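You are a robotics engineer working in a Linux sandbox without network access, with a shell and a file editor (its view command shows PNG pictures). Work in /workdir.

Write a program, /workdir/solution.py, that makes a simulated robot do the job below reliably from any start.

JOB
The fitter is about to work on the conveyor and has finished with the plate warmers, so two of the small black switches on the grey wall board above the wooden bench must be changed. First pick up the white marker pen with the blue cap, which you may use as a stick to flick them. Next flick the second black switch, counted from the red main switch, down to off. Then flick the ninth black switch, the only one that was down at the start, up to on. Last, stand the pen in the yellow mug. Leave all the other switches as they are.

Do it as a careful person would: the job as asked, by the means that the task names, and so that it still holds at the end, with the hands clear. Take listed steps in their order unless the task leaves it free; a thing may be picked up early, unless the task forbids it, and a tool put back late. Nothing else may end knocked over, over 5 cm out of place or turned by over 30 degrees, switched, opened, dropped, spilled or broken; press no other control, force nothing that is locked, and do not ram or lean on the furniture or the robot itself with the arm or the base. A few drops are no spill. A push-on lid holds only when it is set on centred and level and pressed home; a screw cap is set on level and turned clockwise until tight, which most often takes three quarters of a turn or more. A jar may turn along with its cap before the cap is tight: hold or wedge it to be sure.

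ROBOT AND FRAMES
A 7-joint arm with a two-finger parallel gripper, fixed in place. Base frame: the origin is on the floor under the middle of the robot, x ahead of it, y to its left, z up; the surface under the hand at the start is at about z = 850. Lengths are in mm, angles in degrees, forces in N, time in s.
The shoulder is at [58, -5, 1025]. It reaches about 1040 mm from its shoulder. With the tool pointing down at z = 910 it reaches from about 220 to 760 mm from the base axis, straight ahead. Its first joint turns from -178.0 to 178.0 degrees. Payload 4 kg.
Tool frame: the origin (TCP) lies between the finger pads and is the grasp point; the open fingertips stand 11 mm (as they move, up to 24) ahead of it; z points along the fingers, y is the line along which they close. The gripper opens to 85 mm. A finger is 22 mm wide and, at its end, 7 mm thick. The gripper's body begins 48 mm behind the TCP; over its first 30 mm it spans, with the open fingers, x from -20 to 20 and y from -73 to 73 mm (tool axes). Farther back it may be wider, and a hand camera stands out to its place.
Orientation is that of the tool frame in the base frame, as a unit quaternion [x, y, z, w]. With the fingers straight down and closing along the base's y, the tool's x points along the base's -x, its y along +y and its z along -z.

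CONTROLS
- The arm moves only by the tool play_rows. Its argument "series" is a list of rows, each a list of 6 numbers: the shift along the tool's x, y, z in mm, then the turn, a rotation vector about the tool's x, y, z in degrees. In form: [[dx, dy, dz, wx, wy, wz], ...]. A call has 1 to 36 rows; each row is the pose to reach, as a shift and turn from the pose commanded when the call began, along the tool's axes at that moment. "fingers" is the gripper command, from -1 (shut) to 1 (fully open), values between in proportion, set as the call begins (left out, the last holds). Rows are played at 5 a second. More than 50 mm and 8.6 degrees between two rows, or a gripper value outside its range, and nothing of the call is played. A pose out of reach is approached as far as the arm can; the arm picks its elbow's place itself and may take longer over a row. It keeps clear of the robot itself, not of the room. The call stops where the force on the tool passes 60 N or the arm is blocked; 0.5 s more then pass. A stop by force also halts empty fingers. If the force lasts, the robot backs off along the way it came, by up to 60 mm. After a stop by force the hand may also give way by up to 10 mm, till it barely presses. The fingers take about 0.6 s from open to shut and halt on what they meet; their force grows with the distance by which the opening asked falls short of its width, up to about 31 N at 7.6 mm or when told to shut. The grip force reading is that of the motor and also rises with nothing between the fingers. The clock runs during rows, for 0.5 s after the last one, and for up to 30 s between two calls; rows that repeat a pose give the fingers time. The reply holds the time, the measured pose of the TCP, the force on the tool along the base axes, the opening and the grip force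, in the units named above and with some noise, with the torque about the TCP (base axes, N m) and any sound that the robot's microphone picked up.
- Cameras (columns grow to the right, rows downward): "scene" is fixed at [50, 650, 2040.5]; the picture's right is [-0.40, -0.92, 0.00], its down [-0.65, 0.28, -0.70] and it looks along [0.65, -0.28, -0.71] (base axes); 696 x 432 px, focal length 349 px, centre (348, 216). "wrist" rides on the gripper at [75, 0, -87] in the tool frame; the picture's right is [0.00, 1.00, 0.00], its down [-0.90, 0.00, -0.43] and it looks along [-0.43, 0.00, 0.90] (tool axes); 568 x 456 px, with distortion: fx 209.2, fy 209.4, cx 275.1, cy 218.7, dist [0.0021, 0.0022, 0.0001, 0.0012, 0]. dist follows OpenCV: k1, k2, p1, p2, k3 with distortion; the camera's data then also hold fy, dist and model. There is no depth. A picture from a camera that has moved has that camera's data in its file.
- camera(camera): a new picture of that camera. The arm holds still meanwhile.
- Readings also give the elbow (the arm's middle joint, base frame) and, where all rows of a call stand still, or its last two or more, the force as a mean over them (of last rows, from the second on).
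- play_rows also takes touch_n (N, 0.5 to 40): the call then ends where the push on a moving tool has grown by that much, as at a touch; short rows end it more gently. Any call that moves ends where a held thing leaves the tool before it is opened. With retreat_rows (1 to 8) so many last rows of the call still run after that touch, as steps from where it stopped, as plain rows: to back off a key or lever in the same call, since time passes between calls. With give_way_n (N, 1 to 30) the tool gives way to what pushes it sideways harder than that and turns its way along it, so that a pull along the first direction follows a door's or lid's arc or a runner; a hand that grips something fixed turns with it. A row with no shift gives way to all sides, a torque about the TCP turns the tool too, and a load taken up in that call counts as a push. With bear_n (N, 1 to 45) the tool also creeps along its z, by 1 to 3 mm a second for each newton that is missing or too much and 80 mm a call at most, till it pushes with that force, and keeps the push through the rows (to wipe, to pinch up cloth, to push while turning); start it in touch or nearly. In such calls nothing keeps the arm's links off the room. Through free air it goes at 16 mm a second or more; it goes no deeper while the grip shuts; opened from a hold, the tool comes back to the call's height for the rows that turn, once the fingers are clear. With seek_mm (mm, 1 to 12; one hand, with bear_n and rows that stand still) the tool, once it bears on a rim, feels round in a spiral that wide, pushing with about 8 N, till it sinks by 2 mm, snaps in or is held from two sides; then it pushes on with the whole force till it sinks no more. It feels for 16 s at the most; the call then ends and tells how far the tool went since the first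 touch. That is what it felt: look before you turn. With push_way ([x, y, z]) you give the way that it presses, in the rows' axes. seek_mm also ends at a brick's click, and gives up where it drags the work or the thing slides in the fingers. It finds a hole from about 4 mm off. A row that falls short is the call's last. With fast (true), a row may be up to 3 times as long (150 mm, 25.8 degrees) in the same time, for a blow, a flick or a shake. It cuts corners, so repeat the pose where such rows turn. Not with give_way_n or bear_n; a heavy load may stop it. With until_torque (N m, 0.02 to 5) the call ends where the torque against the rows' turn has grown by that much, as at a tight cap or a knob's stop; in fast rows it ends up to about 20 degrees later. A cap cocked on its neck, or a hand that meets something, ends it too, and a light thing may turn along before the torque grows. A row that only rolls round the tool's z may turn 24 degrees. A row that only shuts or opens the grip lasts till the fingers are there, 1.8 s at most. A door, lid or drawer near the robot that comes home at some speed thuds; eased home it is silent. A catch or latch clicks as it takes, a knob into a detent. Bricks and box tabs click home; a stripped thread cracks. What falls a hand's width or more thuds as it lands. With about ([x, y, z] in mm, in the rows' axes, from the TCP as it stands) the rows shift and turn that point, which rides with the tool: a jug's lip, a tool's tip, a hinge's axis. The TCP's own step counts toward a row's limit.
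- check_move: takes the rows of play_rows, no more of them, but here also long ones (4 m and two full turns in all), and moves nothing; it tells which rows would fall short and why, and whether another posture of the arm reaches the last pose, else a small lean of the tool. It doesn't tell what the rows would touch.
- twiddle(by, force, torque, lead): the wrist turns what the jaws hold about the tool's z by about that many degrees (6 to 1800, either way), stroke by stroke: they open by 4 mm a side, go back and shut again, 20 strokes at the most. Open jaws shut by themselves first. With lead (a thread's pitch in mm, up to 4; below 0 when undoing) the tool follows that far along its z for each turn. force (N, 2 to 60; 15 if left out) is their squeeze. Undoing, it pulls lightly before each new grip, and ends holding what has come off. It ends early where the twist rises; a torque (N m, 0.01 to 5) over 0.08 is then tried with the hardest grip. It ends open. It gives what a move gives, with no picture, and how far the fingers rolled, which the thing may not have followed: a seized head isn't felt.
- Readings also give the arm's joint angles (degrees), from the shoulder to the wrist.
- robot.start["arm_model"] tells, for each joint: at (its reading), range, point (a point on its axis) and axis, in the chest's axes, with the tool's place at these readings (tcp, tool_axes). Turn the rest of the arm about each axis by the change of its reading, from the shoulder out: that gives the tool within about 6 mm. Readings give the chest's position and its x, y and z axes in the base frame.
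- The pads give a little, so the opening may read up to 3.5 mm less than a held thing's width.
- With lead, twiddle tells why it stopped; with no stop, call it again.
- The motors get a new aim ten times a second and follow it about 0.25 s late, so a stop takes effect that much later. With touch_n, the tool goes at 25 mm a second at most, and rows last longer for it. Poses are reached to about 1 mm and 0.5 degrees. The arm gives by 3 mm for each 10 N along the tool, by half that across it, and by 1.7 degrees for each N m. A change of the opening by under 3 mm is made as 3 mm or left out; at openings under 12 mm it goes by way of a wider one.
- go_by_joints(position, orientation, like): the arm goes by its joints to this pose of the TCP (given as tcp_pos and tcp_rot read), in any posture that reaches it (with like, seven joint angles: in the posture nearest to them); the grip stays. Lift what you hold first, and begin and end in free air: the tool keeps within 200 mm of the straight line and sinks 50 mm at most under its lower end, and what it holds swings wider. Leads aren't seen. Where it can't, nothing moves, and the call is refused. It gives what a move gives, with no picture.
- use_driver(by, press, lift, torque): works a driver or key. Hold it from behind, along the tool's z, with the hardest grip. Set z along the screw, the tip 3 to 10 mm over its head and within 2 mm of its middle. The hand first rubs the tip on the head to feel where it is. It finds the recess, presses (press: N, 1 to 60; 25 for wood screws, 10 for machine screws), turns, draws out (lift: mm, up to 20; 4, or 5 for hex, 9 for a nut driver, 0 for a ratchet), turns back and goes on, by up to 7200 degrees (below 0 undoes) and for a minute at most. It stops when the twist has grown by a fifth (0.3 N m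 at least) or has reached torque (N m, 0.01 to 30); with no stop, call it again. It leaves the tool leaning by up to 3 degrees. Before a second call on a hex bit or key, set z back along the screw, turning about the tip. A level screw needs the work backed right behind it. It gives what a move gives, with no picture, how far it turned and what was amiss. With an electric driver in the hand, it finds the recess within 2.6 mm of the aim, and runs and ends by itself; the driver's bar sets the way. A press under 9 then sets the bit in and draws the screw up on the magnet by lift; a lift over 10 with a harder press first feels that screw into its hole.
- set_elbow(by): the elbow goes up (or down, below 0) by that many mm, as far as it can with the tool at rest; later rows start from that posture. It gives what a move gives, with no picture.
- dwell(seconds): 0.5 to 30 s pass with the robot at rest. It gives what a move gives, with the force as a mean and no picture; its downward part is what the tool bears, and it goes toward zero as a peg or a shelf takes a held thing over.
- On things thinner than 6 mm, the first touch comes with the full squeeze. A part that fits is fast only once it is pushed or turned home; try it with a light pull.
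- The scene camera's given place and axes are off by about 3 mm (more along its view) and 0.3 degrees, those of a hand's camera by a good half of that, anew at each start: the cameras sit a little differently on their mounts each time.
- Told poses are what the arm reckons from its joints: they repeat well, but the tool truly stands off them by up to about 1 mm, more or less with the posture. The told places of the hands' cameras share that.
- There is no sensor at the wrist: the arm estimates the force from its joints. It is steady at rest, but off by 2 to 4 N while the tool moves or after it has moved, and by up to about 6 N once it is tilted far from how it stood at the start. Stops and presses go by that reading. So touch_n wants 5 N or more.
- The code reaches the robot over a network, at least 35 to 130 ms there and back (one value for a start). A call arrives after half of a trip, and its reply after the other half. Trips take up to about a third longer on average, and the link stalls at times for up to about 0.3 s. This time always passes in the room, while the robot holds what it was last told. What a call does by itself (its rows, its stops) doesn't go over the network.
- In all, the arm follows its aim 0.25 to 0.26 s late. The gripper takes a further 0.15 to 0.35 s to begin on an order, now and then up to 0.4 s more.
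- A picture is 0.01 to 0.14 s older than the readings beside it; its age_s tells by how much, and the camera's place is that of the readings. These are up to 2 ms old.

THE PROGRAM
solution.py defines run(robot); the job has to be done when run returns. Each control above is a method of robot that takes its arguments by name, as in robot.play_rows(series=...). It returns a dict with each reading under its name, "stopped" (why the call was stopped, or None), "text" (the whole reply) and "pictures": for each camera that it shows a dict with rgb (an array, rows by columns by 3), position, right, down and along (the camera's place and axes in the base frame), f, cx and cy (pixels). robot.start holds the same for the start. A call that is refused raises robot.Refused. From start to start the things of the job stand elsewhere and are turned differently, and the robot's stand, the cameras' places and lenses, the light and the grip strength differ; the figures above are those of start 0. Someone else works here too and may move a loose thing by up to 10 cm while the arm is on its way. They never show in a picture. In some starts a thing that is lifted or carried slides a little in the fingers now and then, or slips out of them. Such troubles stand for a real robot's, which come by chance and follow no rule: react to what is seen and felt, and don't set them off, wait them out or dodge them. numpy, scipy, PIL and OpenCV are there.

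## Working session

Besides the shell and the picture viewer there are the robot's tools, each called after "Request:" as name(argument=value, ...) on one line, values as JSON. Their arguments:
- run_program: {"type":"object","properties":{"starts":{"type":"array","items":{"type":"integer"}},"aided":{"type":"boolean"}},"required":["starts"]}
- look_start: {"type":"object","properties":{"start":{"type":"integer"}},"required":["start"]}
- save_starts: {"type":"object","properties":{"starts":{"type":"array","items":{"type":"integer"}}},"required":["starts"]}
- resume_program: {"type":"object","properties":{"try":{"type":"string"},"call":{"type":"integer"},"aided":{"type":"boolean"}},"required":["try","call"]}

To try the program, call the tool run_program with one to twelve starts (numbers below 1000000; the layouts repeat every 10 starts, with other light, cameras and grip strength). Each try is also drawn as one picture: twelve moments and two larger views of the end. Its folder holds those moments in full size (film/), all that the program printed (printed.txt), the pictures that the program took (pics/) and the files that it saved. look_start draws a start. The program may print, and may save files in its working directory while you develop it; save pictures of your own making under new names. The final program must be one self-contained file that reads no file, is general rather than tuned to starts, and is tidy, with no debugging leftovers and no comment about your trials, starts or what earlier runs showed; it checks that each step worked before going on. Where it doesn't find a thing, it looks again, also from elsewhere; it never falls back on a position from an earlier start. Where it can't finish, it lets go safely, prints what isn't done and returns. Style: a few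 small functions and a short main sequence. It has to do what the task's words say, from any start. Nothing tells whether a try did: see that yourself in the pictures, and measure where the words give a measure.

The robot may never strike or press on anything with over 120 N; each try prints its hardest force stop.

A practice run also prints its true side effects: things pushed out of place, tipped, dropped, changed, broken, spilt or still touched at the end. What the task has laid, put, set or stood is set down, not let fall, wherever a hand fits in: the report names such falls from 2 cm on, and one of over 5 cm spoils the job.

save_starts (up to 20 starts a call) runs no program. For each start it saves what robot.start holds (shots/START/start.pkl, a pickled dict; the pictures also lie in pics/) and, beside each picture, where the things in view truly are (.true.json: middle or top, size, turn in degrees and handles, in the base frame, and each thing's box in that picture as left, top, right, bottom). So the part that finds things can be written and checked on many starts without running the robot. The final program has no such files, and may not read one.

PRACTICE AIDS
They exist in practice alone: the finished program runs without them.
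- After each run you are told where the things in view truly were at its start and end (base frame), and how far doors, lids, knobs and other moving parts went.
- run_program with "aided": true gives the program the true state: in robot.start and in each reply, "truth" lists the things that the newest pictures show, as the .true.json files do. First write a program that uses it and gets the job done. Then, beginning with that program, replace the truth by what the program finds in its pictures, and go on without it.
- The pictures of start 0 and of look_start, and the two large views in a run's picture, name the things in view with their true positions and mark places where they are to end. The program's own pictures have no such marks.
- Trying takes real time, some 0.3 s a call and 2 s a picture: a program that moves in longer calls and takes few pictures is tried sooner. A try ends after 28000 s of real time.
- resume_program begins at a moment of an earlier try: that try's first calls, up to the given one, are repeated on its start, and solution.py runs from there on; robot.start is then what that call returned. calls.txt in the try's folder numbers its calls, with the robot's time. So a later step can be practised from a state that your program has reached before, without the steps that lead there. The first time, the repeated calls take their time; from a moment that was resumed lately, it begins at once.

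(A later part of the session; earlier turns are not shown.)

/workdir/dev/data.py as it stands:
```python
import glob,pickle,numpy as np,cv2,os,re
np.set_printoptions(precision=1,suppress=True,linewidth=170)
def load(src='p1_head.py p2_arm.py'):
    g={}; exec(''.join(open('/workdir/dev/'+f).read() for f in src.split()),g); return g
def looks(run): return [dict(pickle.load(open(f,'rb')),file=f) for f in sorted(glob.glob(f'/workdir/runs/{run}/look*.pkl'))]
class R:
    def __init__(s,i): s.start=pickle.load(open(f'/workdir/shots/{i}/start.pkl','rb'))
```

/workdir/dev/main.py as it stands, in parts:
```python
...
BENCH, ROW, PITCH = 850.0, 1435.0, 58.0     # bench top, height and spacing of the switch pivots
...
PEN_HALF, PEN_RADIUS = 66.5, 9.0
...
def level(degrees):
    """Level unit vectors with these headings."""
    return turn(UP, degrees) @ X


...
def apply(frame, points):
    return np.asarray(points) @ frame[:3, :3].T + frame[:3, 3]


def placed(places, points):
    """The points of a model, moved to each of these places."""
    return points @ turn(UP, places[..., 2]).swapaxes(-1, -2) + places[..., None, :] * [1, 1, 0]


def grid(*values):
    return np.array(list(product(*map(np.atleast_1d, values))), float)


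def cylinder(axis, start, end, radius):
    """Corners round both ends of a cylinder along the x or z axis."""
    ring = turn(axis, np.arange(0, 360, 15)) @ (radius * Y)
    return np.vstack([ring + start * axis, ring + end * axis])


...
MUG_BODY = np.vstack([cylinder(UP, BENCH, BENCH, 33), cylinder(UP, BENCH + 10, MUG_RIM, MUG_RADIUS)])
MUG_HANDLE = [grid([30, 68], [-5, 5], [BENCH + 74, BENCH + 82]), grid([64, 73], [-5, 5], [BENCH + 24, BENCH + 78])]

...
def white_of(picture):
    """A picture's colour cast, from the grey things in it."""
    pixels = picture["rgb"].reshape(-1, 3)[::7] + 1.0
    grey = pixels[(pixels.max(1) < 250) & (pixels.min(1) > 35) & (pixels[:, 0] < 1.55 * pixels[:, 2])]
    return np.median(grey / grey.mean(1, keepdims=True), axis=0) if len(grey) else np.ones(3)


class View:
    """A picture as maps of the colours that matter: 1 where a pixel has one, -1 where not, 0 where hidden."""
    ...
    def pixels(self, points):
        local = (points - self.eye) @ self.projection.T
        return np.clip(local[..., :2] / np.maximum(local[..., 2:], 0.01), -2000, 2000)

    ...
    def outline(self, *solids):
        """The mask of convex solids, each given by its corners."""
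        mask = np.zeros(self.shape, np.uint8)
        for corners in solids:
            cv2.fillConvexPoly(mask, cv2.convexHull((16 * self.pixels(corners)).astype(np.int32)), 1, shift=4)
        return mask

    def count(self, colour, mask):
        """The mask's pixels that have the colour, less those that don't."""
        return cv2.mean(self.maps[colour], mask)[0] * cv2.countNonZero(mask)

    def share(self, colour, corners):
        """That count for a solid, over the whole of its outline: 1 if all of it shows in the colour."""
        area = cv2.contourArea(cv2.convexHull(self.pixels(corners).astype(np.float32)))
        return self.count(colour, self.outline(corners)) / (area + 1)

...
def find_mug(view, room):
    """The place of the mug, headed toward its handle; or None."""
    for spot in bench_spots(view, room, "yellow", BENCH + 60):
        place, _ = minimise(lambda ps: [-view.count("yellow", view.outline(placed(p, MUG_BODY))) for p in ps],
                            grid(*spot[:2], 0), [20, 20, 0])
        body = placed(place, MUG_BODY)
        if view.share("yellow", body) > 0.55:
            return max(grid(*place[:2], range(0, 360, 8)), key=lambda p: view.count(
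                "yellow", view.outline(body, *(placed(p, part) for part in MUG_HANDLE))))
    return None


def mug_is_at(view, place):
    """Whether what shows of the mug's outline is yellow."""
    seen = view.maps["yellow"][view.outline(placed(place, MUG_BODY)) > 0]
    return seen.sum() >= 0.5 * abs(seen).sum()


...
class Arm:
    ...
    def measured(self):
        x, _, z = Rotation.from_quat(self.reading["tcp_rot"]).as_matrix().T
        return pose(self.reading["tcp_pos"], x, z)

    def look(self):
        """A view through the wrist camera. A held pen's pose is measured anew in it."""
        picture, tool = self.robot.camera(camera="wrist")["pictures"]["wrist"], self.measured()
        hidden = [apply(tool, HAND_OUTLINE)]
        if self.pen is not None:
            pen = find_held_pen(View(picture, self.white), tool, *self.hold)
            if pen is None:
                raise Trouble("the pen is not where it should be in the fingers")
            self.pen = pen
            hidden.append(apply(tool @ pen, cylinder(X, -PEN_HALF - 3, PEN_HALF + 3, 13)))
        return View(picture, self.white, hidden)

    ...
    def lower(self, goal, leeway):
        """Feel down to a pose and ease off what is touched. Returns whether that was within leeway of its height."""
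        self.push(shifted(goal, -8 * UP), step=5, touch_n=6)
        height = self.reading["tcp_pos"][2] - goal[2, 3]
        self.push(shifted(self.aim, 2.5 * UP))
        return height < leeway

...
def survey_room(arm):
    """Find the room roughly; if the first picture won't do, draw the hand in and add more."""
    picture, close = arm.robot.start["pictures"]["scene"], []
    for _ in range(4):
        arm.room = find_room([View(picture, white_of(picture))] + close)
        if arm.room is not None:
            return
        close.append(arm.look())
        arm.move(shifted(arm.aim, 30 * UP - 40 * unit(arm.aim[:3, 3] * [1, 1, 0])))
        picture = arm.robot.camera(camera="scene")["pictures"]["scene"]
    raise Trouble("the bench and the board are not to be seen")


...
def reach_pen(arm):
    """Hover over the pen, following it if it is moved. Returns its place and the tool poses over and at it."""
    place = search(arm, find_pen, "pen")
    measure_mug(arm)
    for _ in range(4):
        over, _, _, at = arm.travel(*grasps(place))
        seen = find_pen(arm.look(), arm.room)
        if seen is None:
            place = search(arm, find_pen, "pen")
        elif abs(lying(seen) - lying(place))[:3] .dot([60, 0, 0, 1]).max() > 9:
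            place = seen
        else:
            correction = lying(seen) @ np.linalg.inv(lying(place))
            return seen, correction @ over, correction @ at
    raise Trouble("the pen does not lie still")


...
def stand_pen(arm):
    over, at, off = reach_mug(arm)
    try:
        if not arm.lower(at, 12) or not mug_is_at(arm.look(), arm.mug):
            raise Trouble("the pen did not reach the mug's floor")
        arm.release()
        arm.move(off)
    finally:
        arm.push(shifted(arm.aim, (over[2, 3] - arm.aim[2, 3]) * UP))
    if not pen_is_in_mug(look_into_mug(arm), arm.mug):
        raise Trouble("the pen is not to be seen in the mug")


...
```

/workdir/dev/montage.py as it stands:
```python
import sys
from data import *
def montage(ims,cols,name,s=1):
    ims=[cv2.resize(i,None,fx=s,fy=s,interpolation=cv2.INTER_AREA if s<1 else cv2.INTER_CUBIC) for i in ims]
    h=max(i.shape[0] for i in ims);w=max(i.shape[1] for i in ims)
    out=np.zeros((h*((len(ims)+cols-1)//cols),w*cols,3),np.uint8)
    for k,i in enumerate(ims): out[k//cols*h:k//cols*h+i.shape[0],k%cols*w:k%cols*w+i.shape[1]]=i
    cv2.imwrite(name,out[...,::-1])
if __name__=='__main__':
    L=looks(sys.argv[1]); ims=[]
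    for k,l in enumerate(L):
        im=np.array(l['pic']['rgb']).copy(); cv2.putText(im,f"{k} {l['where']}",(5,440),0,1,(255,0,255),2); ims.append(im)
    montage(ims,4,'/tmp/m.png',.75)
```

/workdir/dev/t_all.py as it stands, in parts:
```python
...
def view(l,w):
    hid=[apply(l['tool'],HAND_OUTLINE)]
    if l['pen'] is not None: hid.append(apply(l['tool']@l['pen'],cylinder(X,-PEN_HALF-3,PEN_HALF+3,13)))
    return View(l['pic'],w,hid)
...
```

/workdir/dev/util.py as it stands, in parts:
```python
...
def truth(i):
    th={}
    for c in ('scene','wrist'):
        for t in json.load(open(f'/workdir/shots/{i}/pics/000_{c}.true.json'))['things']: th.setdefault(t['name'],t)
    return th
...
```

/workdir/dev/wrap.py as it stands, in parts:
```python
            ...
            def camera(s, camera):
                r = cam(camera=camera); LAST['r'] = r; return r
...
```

```bash
cd /workdir/dev; cat > t_h.py <<'E'
from t_all import *
from montage import montage
ims=[]
for i in (1,6,8,9,4,2):
    L=looks('007_start2' if i==2 else f'008_start{i}'); w=white_of(R(i).start['pictures']['wrist']); m=util.truth(i%10)['mug']; mug=np.r_[np.array(m['centre'][:2])-17*level(m['yaw'])[:2],m['yaw']]
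    S=[l for l in L if l['where']=='stand_pen']
    for l,s,n in ((S[0],3,55),(S[2],1,165)):
        v=view(l,w); c=v.pixels(np.r_[mug[:2],930]).astype(int) if s>1 else (275,165); f=mug
        im=cv2.resize(l['pic']['rgb'],None,fx=s,fy=s); mp=np.dstack([cv2.resize(((v.maps['yellow']+1)*127).astype(np.uint8),None,fx=s,fy=s)]*3)
        for part in [MUG_BODY]+MUG_HANDLE: cv2.polylines(mp,[cv2.convexHull(((v.pixels(placed(f,part))+.5)*s).astype(np.int32))],True,(255,0,0))
        sl=np.s_[max(0,c[1]-n)*s:(c[1]+n)*s,(c[0]-n)*s:(c[0]+n)*s]; ims+=[im[sl],mp[sl]]
montage(ims,4,'/tmp/m.png',.8)
E
python3 t_h.py
```

```text
(no output)
```

View /tmp/m.png

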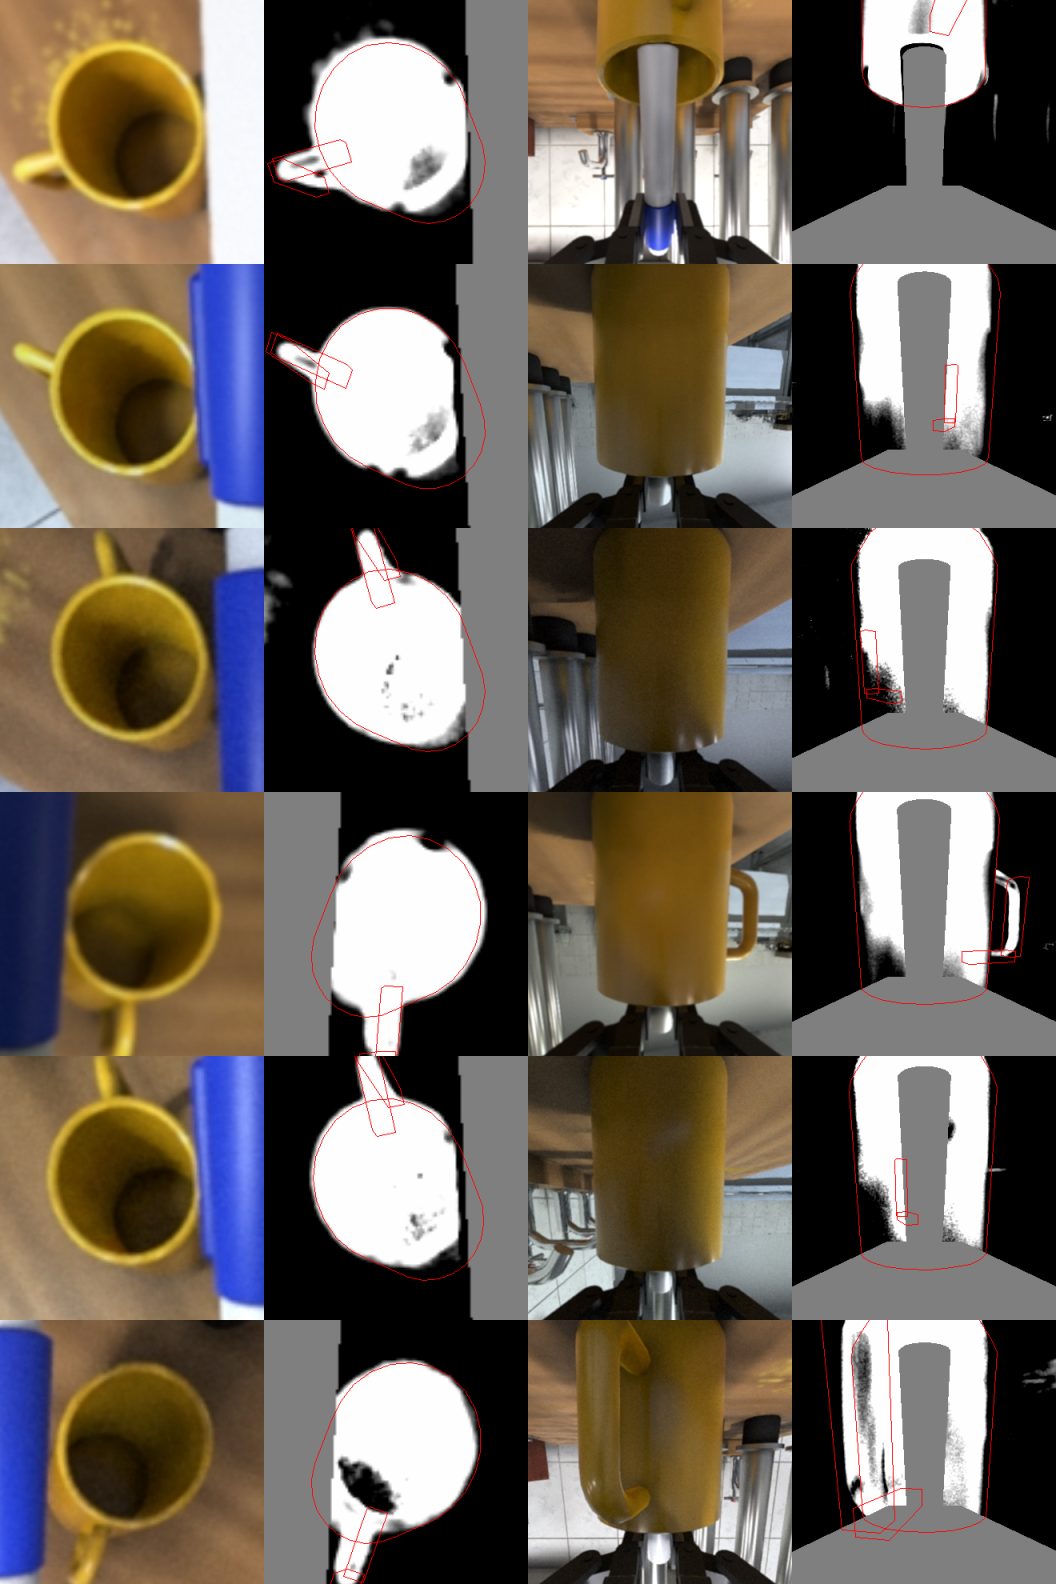

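```bash
cd /workdir/dev; python3 - <<'E'
s=open('main.py').read()
def rep(a,b):
    global s
    assert s.count(a)==1,(s.count(a),a); s=s.replace(a,b)
rep('''MUG_HANDLE = [grid([30, 68], [-5, 5], [BENCH + 74, BENCH + 82]), grid([64, 73], [-5, 5], [BENCH + 24, BENCH + 78])]''',
'''MUG_HANDLE = [grid([40, 66], [-3, 3], [BENCH + 74, BENCH + 79]), grid([64, 69], [-3, 3], [BENCH + 26, BENCH + 74])]''')
rep('''        body = placed(place, MUG_BODY)
        if view.share("yellow", body) > 0.55:
            return max(grid(*place[:2], range(0, 360, 8)), key=lambda p: view.count(
                "yellow", view.outline(body, *(placed(p, part) for part in MUG_HANDLE))))
''','''        if view.share("yellow", placed(place, MUG_BODY)) > 0.55:
            beside = ~view.outline(placed(place, MUG_BODY * [1.15, 1.15, 1]))
            return max(grid(*place[:2], range(0, 360, 6)), key=lambda p: view.count(
                "yellow", beside & view.outline(*(placed(p, part) for part in MUG_HANDLE))))
''')
rep('''    seen = view.maps["yellow"][view.outline(placed(place, MUG_BODY)) > 0]
''','''    seen = view.maps["yellow"][view.outline(placed(place, MUG_BODY * [0.92, 0.92, 1])) > 0]
''')
rep('''    def look(self):
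        """A view through the wrist camera. A held pen's pose is measured anew in it."""
        picture, tool = self.robot.camera(camera="wrist")["pictures"]["wrist"], self.measured()
''','''    def picture(self, camera="wrist"):
        return self.robot.camera(camera=camera)["pictures"][camera]

    def look(self):
        """A view through the wrist camera. A held pen's pose is measured anew in it."""
        picture, tool = self.picture(), self.measured()
''')
rep('''arm.robot.camera(camera="scene")["pictures"]["scene"]''','''arm.picture("scene")''')
rep('''        if not arm.lower(at, 12) or not mug_is_at(arm.look(), arm.mug):
''','''        landed = arm.lower(at, 12)
        sunk = apply(arm.measured() @ arm.pen, cylinder(X, 5, 50, PEN_RADIUS))
        if not landed or View(arm.picture(), arm.white).share("yellow", sunk) < 0:
''')
rep("[:3] .dot([60, 0, 0, 1])","[:3].dot([60, 0, 0, 1])")
open('main.py','w').write(s)
E
python3 t_all.py | cut -c1-150; cat main.py wrap.py > ../solution.py
```

```text
1 board [-2.6 -2. ] red 0.0 p2 m3/-3/0.93 out p4 p5 m4/3/0.83 out at0.95 at0.90 p3 m4/-3/0.92 out
2 board [1.1 0.5] red 0.1 p4 m6/0/0.94 out p1 p0 m3/0/0.72 out at0.99 at0.80 p- m- in
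3 board [-0.5  2.7] red 0.0 p4 m3/-1/0.93 out p4 p4 m4/-1/0.88 out at0.90 at0.70 p- m- in
4 board [ 0.5 -0.2] red 0.1 p1 m3/1/0.87 out p1 p1 m2/1/0.77 out at0.81 at0.61 p- m- in
5 board [2.4 0.3] red 0.1 p2 m2/1/0.92 out p1 p2 m1/1/0.87 out at1.00 at0.78 p- m- in
6 board [1.2 0.8] red 0.1 p3 m3/-1/0.83 out p1 p1 m1/-1/0.72 out at0.88 at0.50 p- m- in
7 board [3.  0.8] red 0.2 p3 m1/0/0.78 out p2 p2 m1/0/0.80 out at0.88 at0.57 p- m- in
8 board [ 1.  -0.9] red 0.1 p2 m1/4/0.92 out p2 p2 p4 m2/4/0.92 out p3 p2 m1/-2/0.87 out at0.87 at0.69 p- m- in
9 board None red 0.0 p2 m2/-103/0.95 out p2 p2 p2 m2/-103/0.94 out p3 p3 m3/-1/0.89 out at0.71 at0.65 p- m- in
10 board [1.9 0.7] red 0.2 p4 m0/1/0.65 out p4 p4 m1/1/0.77 out at0.93 at0.54 p- m- in
```

Request:
run_program(starts=[1,6,10], aided=true)

```text
start 1: the program ran to its end; ended at 249 s after 158 calls; force stops 0; side effects: none; picture: runs/011_start1/film.png
truly, at the start (base frame, mm): marker pen middle [473.0, 116.0, 859.0], turned -123.0 degrees; conveyor breaker middle [700.0, 334.0, 1443.0], turned to 60.0 degrees (shut 0.0, open 60.0); warmers breaker middle [700.0, -72.0, 1427.0], turned to -0.0 degrees (shut 0.0, open 60.0); mug middle [334.0, 394.0, 896.0], turned 165.0 degrees; test pump lever middle [630.0, -173.0, 1160.0], turned to -0.0 degrees (shut 0.0, open 30.0); test pump bleed switch middle [539.0, -270.0, 900.0], turned to -0.0 degrees (shut 0.0, open 90.0); water pump pliers middle [310.0, -99.0, 858.0], turned 85.0 degrees; bench breaker middle [700.0, -130.0, 1443.0], turned to 60.0 degrees (shut 0.0, open 60.0); potwash breaker middle [700.0, -14.0, 1443.0], turned to 60.0 degrees (shut 0.0, open 60.0); crushers breaker middle [700.0, -188.0, 1443.0], turned to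 60.0 degrees (shut 0.0, open 60.0); tape measure middle [320.0, -350.0, 883.0], turned -60.0 degrees; lift breaker middle [700.0, 44.0, 1443.0], turned to 60.0 degrees (shut 0.0, open 60.0); baler breaker middle [700.0, -246.0, 1443.0], turned to 60.0 degrees (shut 0.0, open 60.0); cold tap middle [649.0, 235.0, 936.0], turned -90.0 degrees; cutlery breaker middle [700.0, 102.0, 1443.0], turned to 60.0 degrees (shut 0.0, open 60.0)
truly, at the end (base frame, mm): marker pen middle [353.0, 408.0, 922.0], turned -95.0 degrees; conveyor breaker middle [700.0, 334.0, 1427.0], turned to -0.0 degrees (shut 0.0, open 60.0); warmers breaker middle [700.0, -72.0, 1443.0], turned to 60.0 degrees (shut 0.0, open 60.0); mug middle [334.0, 394.0, 896.0], turned 165.0 degrees; standpipe middle [480.0, 345.0, 985.0], turned 0.0 degrees; standpipe middle [480.0, 420.0, 985.0], turned 0.0 degrees; standpipe middle [480.0, 495.0, 985.0], turned 0.0 degrees; cold tap middle [649.0, 235.0, 936.0], turned -90.0 degrees; standpipe middle [480.0, 570.0, 985.0], turned 0.0 degrees; hot tap middle [649.0, 345.0, 936.0], turned -90.0 degrees; cold tap middle [649.0, 455.0, 936.0], turned -90.0 degrees; water pump pliers middle [310.0, -99.0, 858.0], turned 85.0 degrees
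truly, parts that move: conveyor breaker turns from 0 (shut) to 60 (open) degrees: 60 at the start, -0 to 60 on the way, -0 at the end; warmers breaker turns from 0 (shut) to 60 (open) degrees: -0 at the start, -0 to 60 on the way, 60 at the end; test pump lever turns from 0 (shut) to 30 (open) degrees: -0 at the start, -0 to -0 on the way, -0 at the end; test pump bleed switch turns from 0 (shut) to 90 (open) degrees: -0 at the start, -0 to -0 on the way, -0 at the end; bench breaker turns from 0 (shut) to 60 (open) degrees: 60 at the start, 60 to 60 on the way, 60 at the end; potwash breaker turns from 0 (shut) to 60 (open) degrees: 60 at the start, 60 to 60 on the way, 60 at the end; crushers breaker turns from 0 (shut) to 60 (open) degrees: 60 at the start, 60 to 60 on the way, 60 at the end; lift breaker turns from 0 (shut) to 60 (open) degrees: 60 at the start, 60 to 60 on the way, 60 at the end
 STOP 55.8 stopped in row 7: the force on the tool changed by as much a [490.2, 146.6, 872.3] [0.1, -1.3, -0.1]
 lower -3.7 True
 hold t71 [38.0, 13.0] -3 -> [38.0, 16.0] 1
 stroke True 20/22/1 20/22/5 20/22/9 20/23/13 19/24/16 18/25/18 13/28/16 8/29/14 -7/27/4 [37, 14, -7, 73, 88, 34, -85]
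 hold t111 [36.0, 16.0] 2 -> [40.0, 19.0] 7
 stroke True -24/22/-6 -24/21/-14 -23/20/-17 -23/20/-20 -23/20/-25 -9/22/-17 -9/22/-18 -9/22/-24 8/27/-12 [-4, -1, 9, 91, -68, 15, -111]
 hold t215 [51.0, 27.0] 13 -> [51.0, 31.0] 16
 STOP 234.3 stopped in row 26: the force on the tool changed by as much  [348.1, 399.1, 980.6] [0.0, -1.9, 1.3]
 lower -4.2 True
Done: second switch off, ninth switch on, pen in the mug.

start 6: the program ran to its end; ended at 151 s after 110 calls; force stops 0; side effects: none; picture: runs/011_start6/film.png
truly, at the start (base frame, mm): marker pen middle [515.0, -67.0, 859.0], turned 78.0 degrees; conveyor breaker middle [750.0, 284.0, 1443.0], turned to 60.0 degrees (shut 0.0, open 60.0); warmers breaker middle [750.0, -122.0, 1427.0], turned to -0.0 degrees (shut 0.0, open 60.0); mug middle [382.0, 234.0, 896.0], turned 127.0 degrees; standpipe middle [530.0, 295.0, 985.0], turned 0.0 degrees; cold tap middle [699.0, 185.0, 936.0], turned -90.0 degrees; test pump lever middle [680.0, -223.0, 1160.0], turned to -0.0 degrees (shut 0.0, open 30.0); standpipe middle [530.0, 370.0, 985.0], turned 0.0 degrees; water pump pliers middle [360.0, -149.0, 858.0], turned 85.0 degrees; hot tap middle [699.0, 295.0, 936.0], turned -90.0 degrees; cutlery breaker middle [750.0, 52.0, 1443.0], turned to 60.0 degrees (shut 0.0, open 60.0); glasswashers breaker middle [750.0, 110.0, 1443.0], turned to 60.0 degrees (shut 0.0, open 60.0); lift breaker middle [750.0, -6.0, 1443.0], turned to 60.0 degrees (shut 0.0, open 60.0); extractor breaker middle [750.0, 168.0, 1443.0], turned to 60.0 degrees (shut 0.0, open 60.0); potwash breaker middle [750.0, -64.0, 1443.0], turned to 60.0 degrees (shut 0.0, open 60.0); standpipe middle [530.0, 445.0,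 985.0], turned 0.0 degrees
truly, at the end (base frame, mm): marker pen middle [396.0, 236.0, 921.0], turned -96.0 degrees; conveyor breaker middle [750.0, 284.0, 1427.0], turned to -0.0 degrees (shut 0.0, open 60.0); warmers breaker middle [750.0, -122.0, 1443.0], turned to 60.0 degrees (shut 0.0, open 60.0); mug middle [382.0, 234.0, 896.0], turned 127.0 degrees; standpipe middle [530.0, 295.0, 985.0], turned 0.0 degrees; water pump pliers middle [360.0, -149.0, 858.0], turned 85.0 degrees; standpipe middle [530.0, 370.0, 985.0], turned 0.0 degrees; standpipe middle [530.0, 445.0, 985.0], turned 0.0 degrees; cold tap middle [699.0, 185.0, 936.0], turned -90.0 degrees
truly, parts that move: conveyor breaker turns from 0 (shut) to 60 (open) degrees: 60 at the start, -0 to 60 on the way, -0 at the end; warmers breaker turns from 0 (shut) to 60 (open) degrees: -0 at the start, -0 to 60 on the way, 60 at the end; test pump lever turns from 0 (shut) to 30 (open) degrees: -0 at the start, -0 to -0 on the way, -0 at the end; cutlery breaker turns from 0 (shut) to 60 (open) degrees: 60 at the start, 60 to 60 on the way, 60 at the end; glasswashers breaker turns from 0 (shut) to 60 (open) degrees: 60 at the start, 60 to 60 on the way, 60 at the end; lift breaker turns from 0 (shut) to 60 (open) degrees: 60 at the start, 60 to 60 on the way, 60 at the end; extractor breaker turns from 0 (shut) to 60 (open) degrees: 60 at the start, 60 to 60 on the way, 60 at the end; potwash breaker turns from 0 (shut) to 60 (open) degrees: 60 at the start, 60 to 60 on the way, 60 at the end
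 STOP 43.0 stopped in row 7: the force on the tool changed by as much a [507.2, -104.1, 873.3] [-2.0, -0.3, 0.5]
 lower -2.5 True
 follow failed 53.2
 stroke True 22/22/4 22/22/8 22/23/13 22/24/17 21/24/20 16/27/18 13/29/18 -2/27/8 [30, 16, -4, 70, -95, -24, 97]
 stroke True -20/22/2 -21/21/-4 -20/21/-12 -19/20/-15 -14/20/-14 -5/23/-11 -5/23/-12 -5/23/-18 -5/23/-21 14/28/-10 [-5, 8, 17, 83, 94, -21, 84]
 hold t117 [40.0, 18.0] 3 -> [46.0, 21.0] 6
 STOP 139.9 stopped in row 26: the force on the tool changed by as much  [390.2, 225.9, 972.3] [-3.5, 0.1, 5.2]
 lower -2.2 True
Done: second switch off, ninth switch on, pen in the mug.

start 10: the program ran to its end; ended at 165 s after 112 calls; force stops 0; side effects: none; picture: runs/011_start10/film.png
truly, at the start (base frame, mm): marker pen middle [436.0, -65.0, 859.0], turned -153.0 degrees; conveyor breaker middle [650.0, 334.0, 1443.0], turned to 60.0 degrees (shut 0.0, open 60.0); warmers breaker middle [650.0, -72.0, 1427.0], turned to -0.0 degrees (shut 0.0, open 60.0); mug middle [382.0, 186.0, 896.0], turned 53.0 degrees; test pump lever middle [580.0, -173.0, 1160.0], turned to -0.0 degrees (shut 0.0, open 30.0); cold tap middle [599.0, 235.0, 936.0], turned -90.0 degrees; standpipe middle [430.0, 345.0, 985.0], turned 0.0 degrees; hot tap middle [599.0, 345.0, 936.0], turned -90.0 degrees; cutlery breaker middle [650.0, 102.0, 1443.0], turned to 60.0 degrees (shut 0.0, open 60.0); lift breaker middle [650.0, 44.0, 1443.0], turned to 60.0 degrees (shut 0.0, open 60.0); glasswashers breaker middle [650.0, 160.0, 1443.0], turned to 60.0 degrees (shut 0.0, open 60.0); potwash breaker middle [650.0, -14.0, 1443.0], turned to 60.0 degrees (shut 0.0, open 60.0); standpipe middle [430.0, 420.0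, 985.0], turned 0.0 degrees; extractor breaker middle [650.0, 218.0, 1443.0], turned to 60.0 degrees (shut 0.0, open 60.0); water pump pliers middle [260.0, -99.0, 858.0], turned 85.0 degrees; disposer breaker middle [650.0, 276.0, 1443.0], turned to 60.0 degrees (shut 0.0, open 60.0)
truly, at the end (base frame, mm): marker pen middle [369.0, 190.0, 923.0], turned 100.0 degrees; conveyor breaker middle [650.0, 334.0, 1427.0], turned to -0.0 degrees (shut 0.0, open 60.0); warmers breaker middle [650.0, -72.0, 1443.0], turned to 60.0 degrees (shut 0.0, open 60.0); mug middle [382.0, 186.0, 896.0], turned 53.0 degrees; test pump lever middle [580.0, -173.0, 1160.0], turned to -0.0 degrees (shut 0.0, open 30.0); water pump pliers middle [260.0, -99.0, 858.0], turned 85.0 degrees; standpipe middle [430.0, 345.0, 985.0], turned 0.0 degrees; cold tap middle [599.0, 235.0, 936.0], turned -90.0 degrees; standpipe middle [430.0, 420.0, 985.0], turned 0.0 degrees; lift breaker middle [650.0, 44.0, 1443.0], turned to 60.0 degrees (shut 0.0, open 60.0); potwash breaker middle [650.0, -14.0, 1443.0], turned to 60.0 degrees (shut 0.0, open 60.0); cutlery breaker middle [650.0, 102.0, 1443.0], turned to 60.0 degrees (shut 0.0, open 60.0); hot tap middle [599.0, 345.0, 936.0], turned -90.0 degrees; glasswashers breaker middle [650.0, 160.0, 1443.0], turned to 60.0 degrees (shut 0.0, open 60.0)
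truly, parts that move: conveyor breaker turns from 0 (shut) to 60 (open) degrees: 60 at the start, -0 to 60 on the way, -0 at the end; warmers breaker turns from 0 (shut) to 60 (open) degrees: -0 at the start, -0 to 60 on the way, 60 at the end; test pump lever turns from 0 (shut) to 30 (open) degrees: -0 at the start, -0 to -0 on the way, -0 at the end; cutlery breaker turns from 0 (shut) to 60 (open) degrees: 60 at the start, 60 to 60 on the way, 60 at the end; lift breaker turns from 0 (shut) to 60 (open) degrees: 60 at the start, 60 to 60 on the way, 60 at the end; glasswashers breaker turns from 0 (shut) to 60 (open) degrees: 60 at the start, 60 to 60 on the way, 60 at the end; potwash breaker turns from 0 (shut) to 60 (open) degrees: 60 at the start, 60 to 60 on the way, 60 at the end; extractor breaker turns from 0 (shut) to 60 (open) degrees: 60 at the start, 60 to 60 on the way, 60 at the end
 STOP 42.6 stopped in row 7: the force on the tool changed by as much a [397.8, -79.9, 874.6] [0.7, 0.2, 1.7]
 lower -3.1 True
 stroke False 20/22/-3 17/22/-2 17/22/3 16/24/6 16/24/10 15/25/13 10/28/13 4/30/11 -8/28/1 [52, 5, 15, 83, 83, 18, -84]
 hold t101 [41.0, 20.0] -1 -> [43.0, 16.0] -3
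 stroke False -20/22/-4 -19/22/-10 -18/22/-16 -9/25/-14 -5/26/-12 -5/26/-16 -4/26/-20 7/29/-12 [-11, -8, 4, 104, 62, -16, 119]
 hold t128 [42.0, 18.0] -2 -> [47.0, 12.0] -8
 STOP 149.6 stopped in row 26: the force on the tool changed by as much  [372.7, 178.2, 973.1] [-0.7, -3.0, -1.8]
 lower 1.3 True
Done: second switch off, ninth switch on, pen in the mug.
```

```bash
cd /workdir/dev; python3 - <<'E'
from montage import *
L=looks('011_start1'); ims=[]
for k,l in enumerate(L):
    im=np.array(l['pic']['rgb'])[:380].copy(); cv2.putText(im,f"{k} {l['where']} {l['reading']['t']:.0f}",(5,365),0,1.2,(255,0,255),3); ims.append(im)
montage(ims,5,'/tmp/m.png',.6)
E
```

```text
(no output)
```

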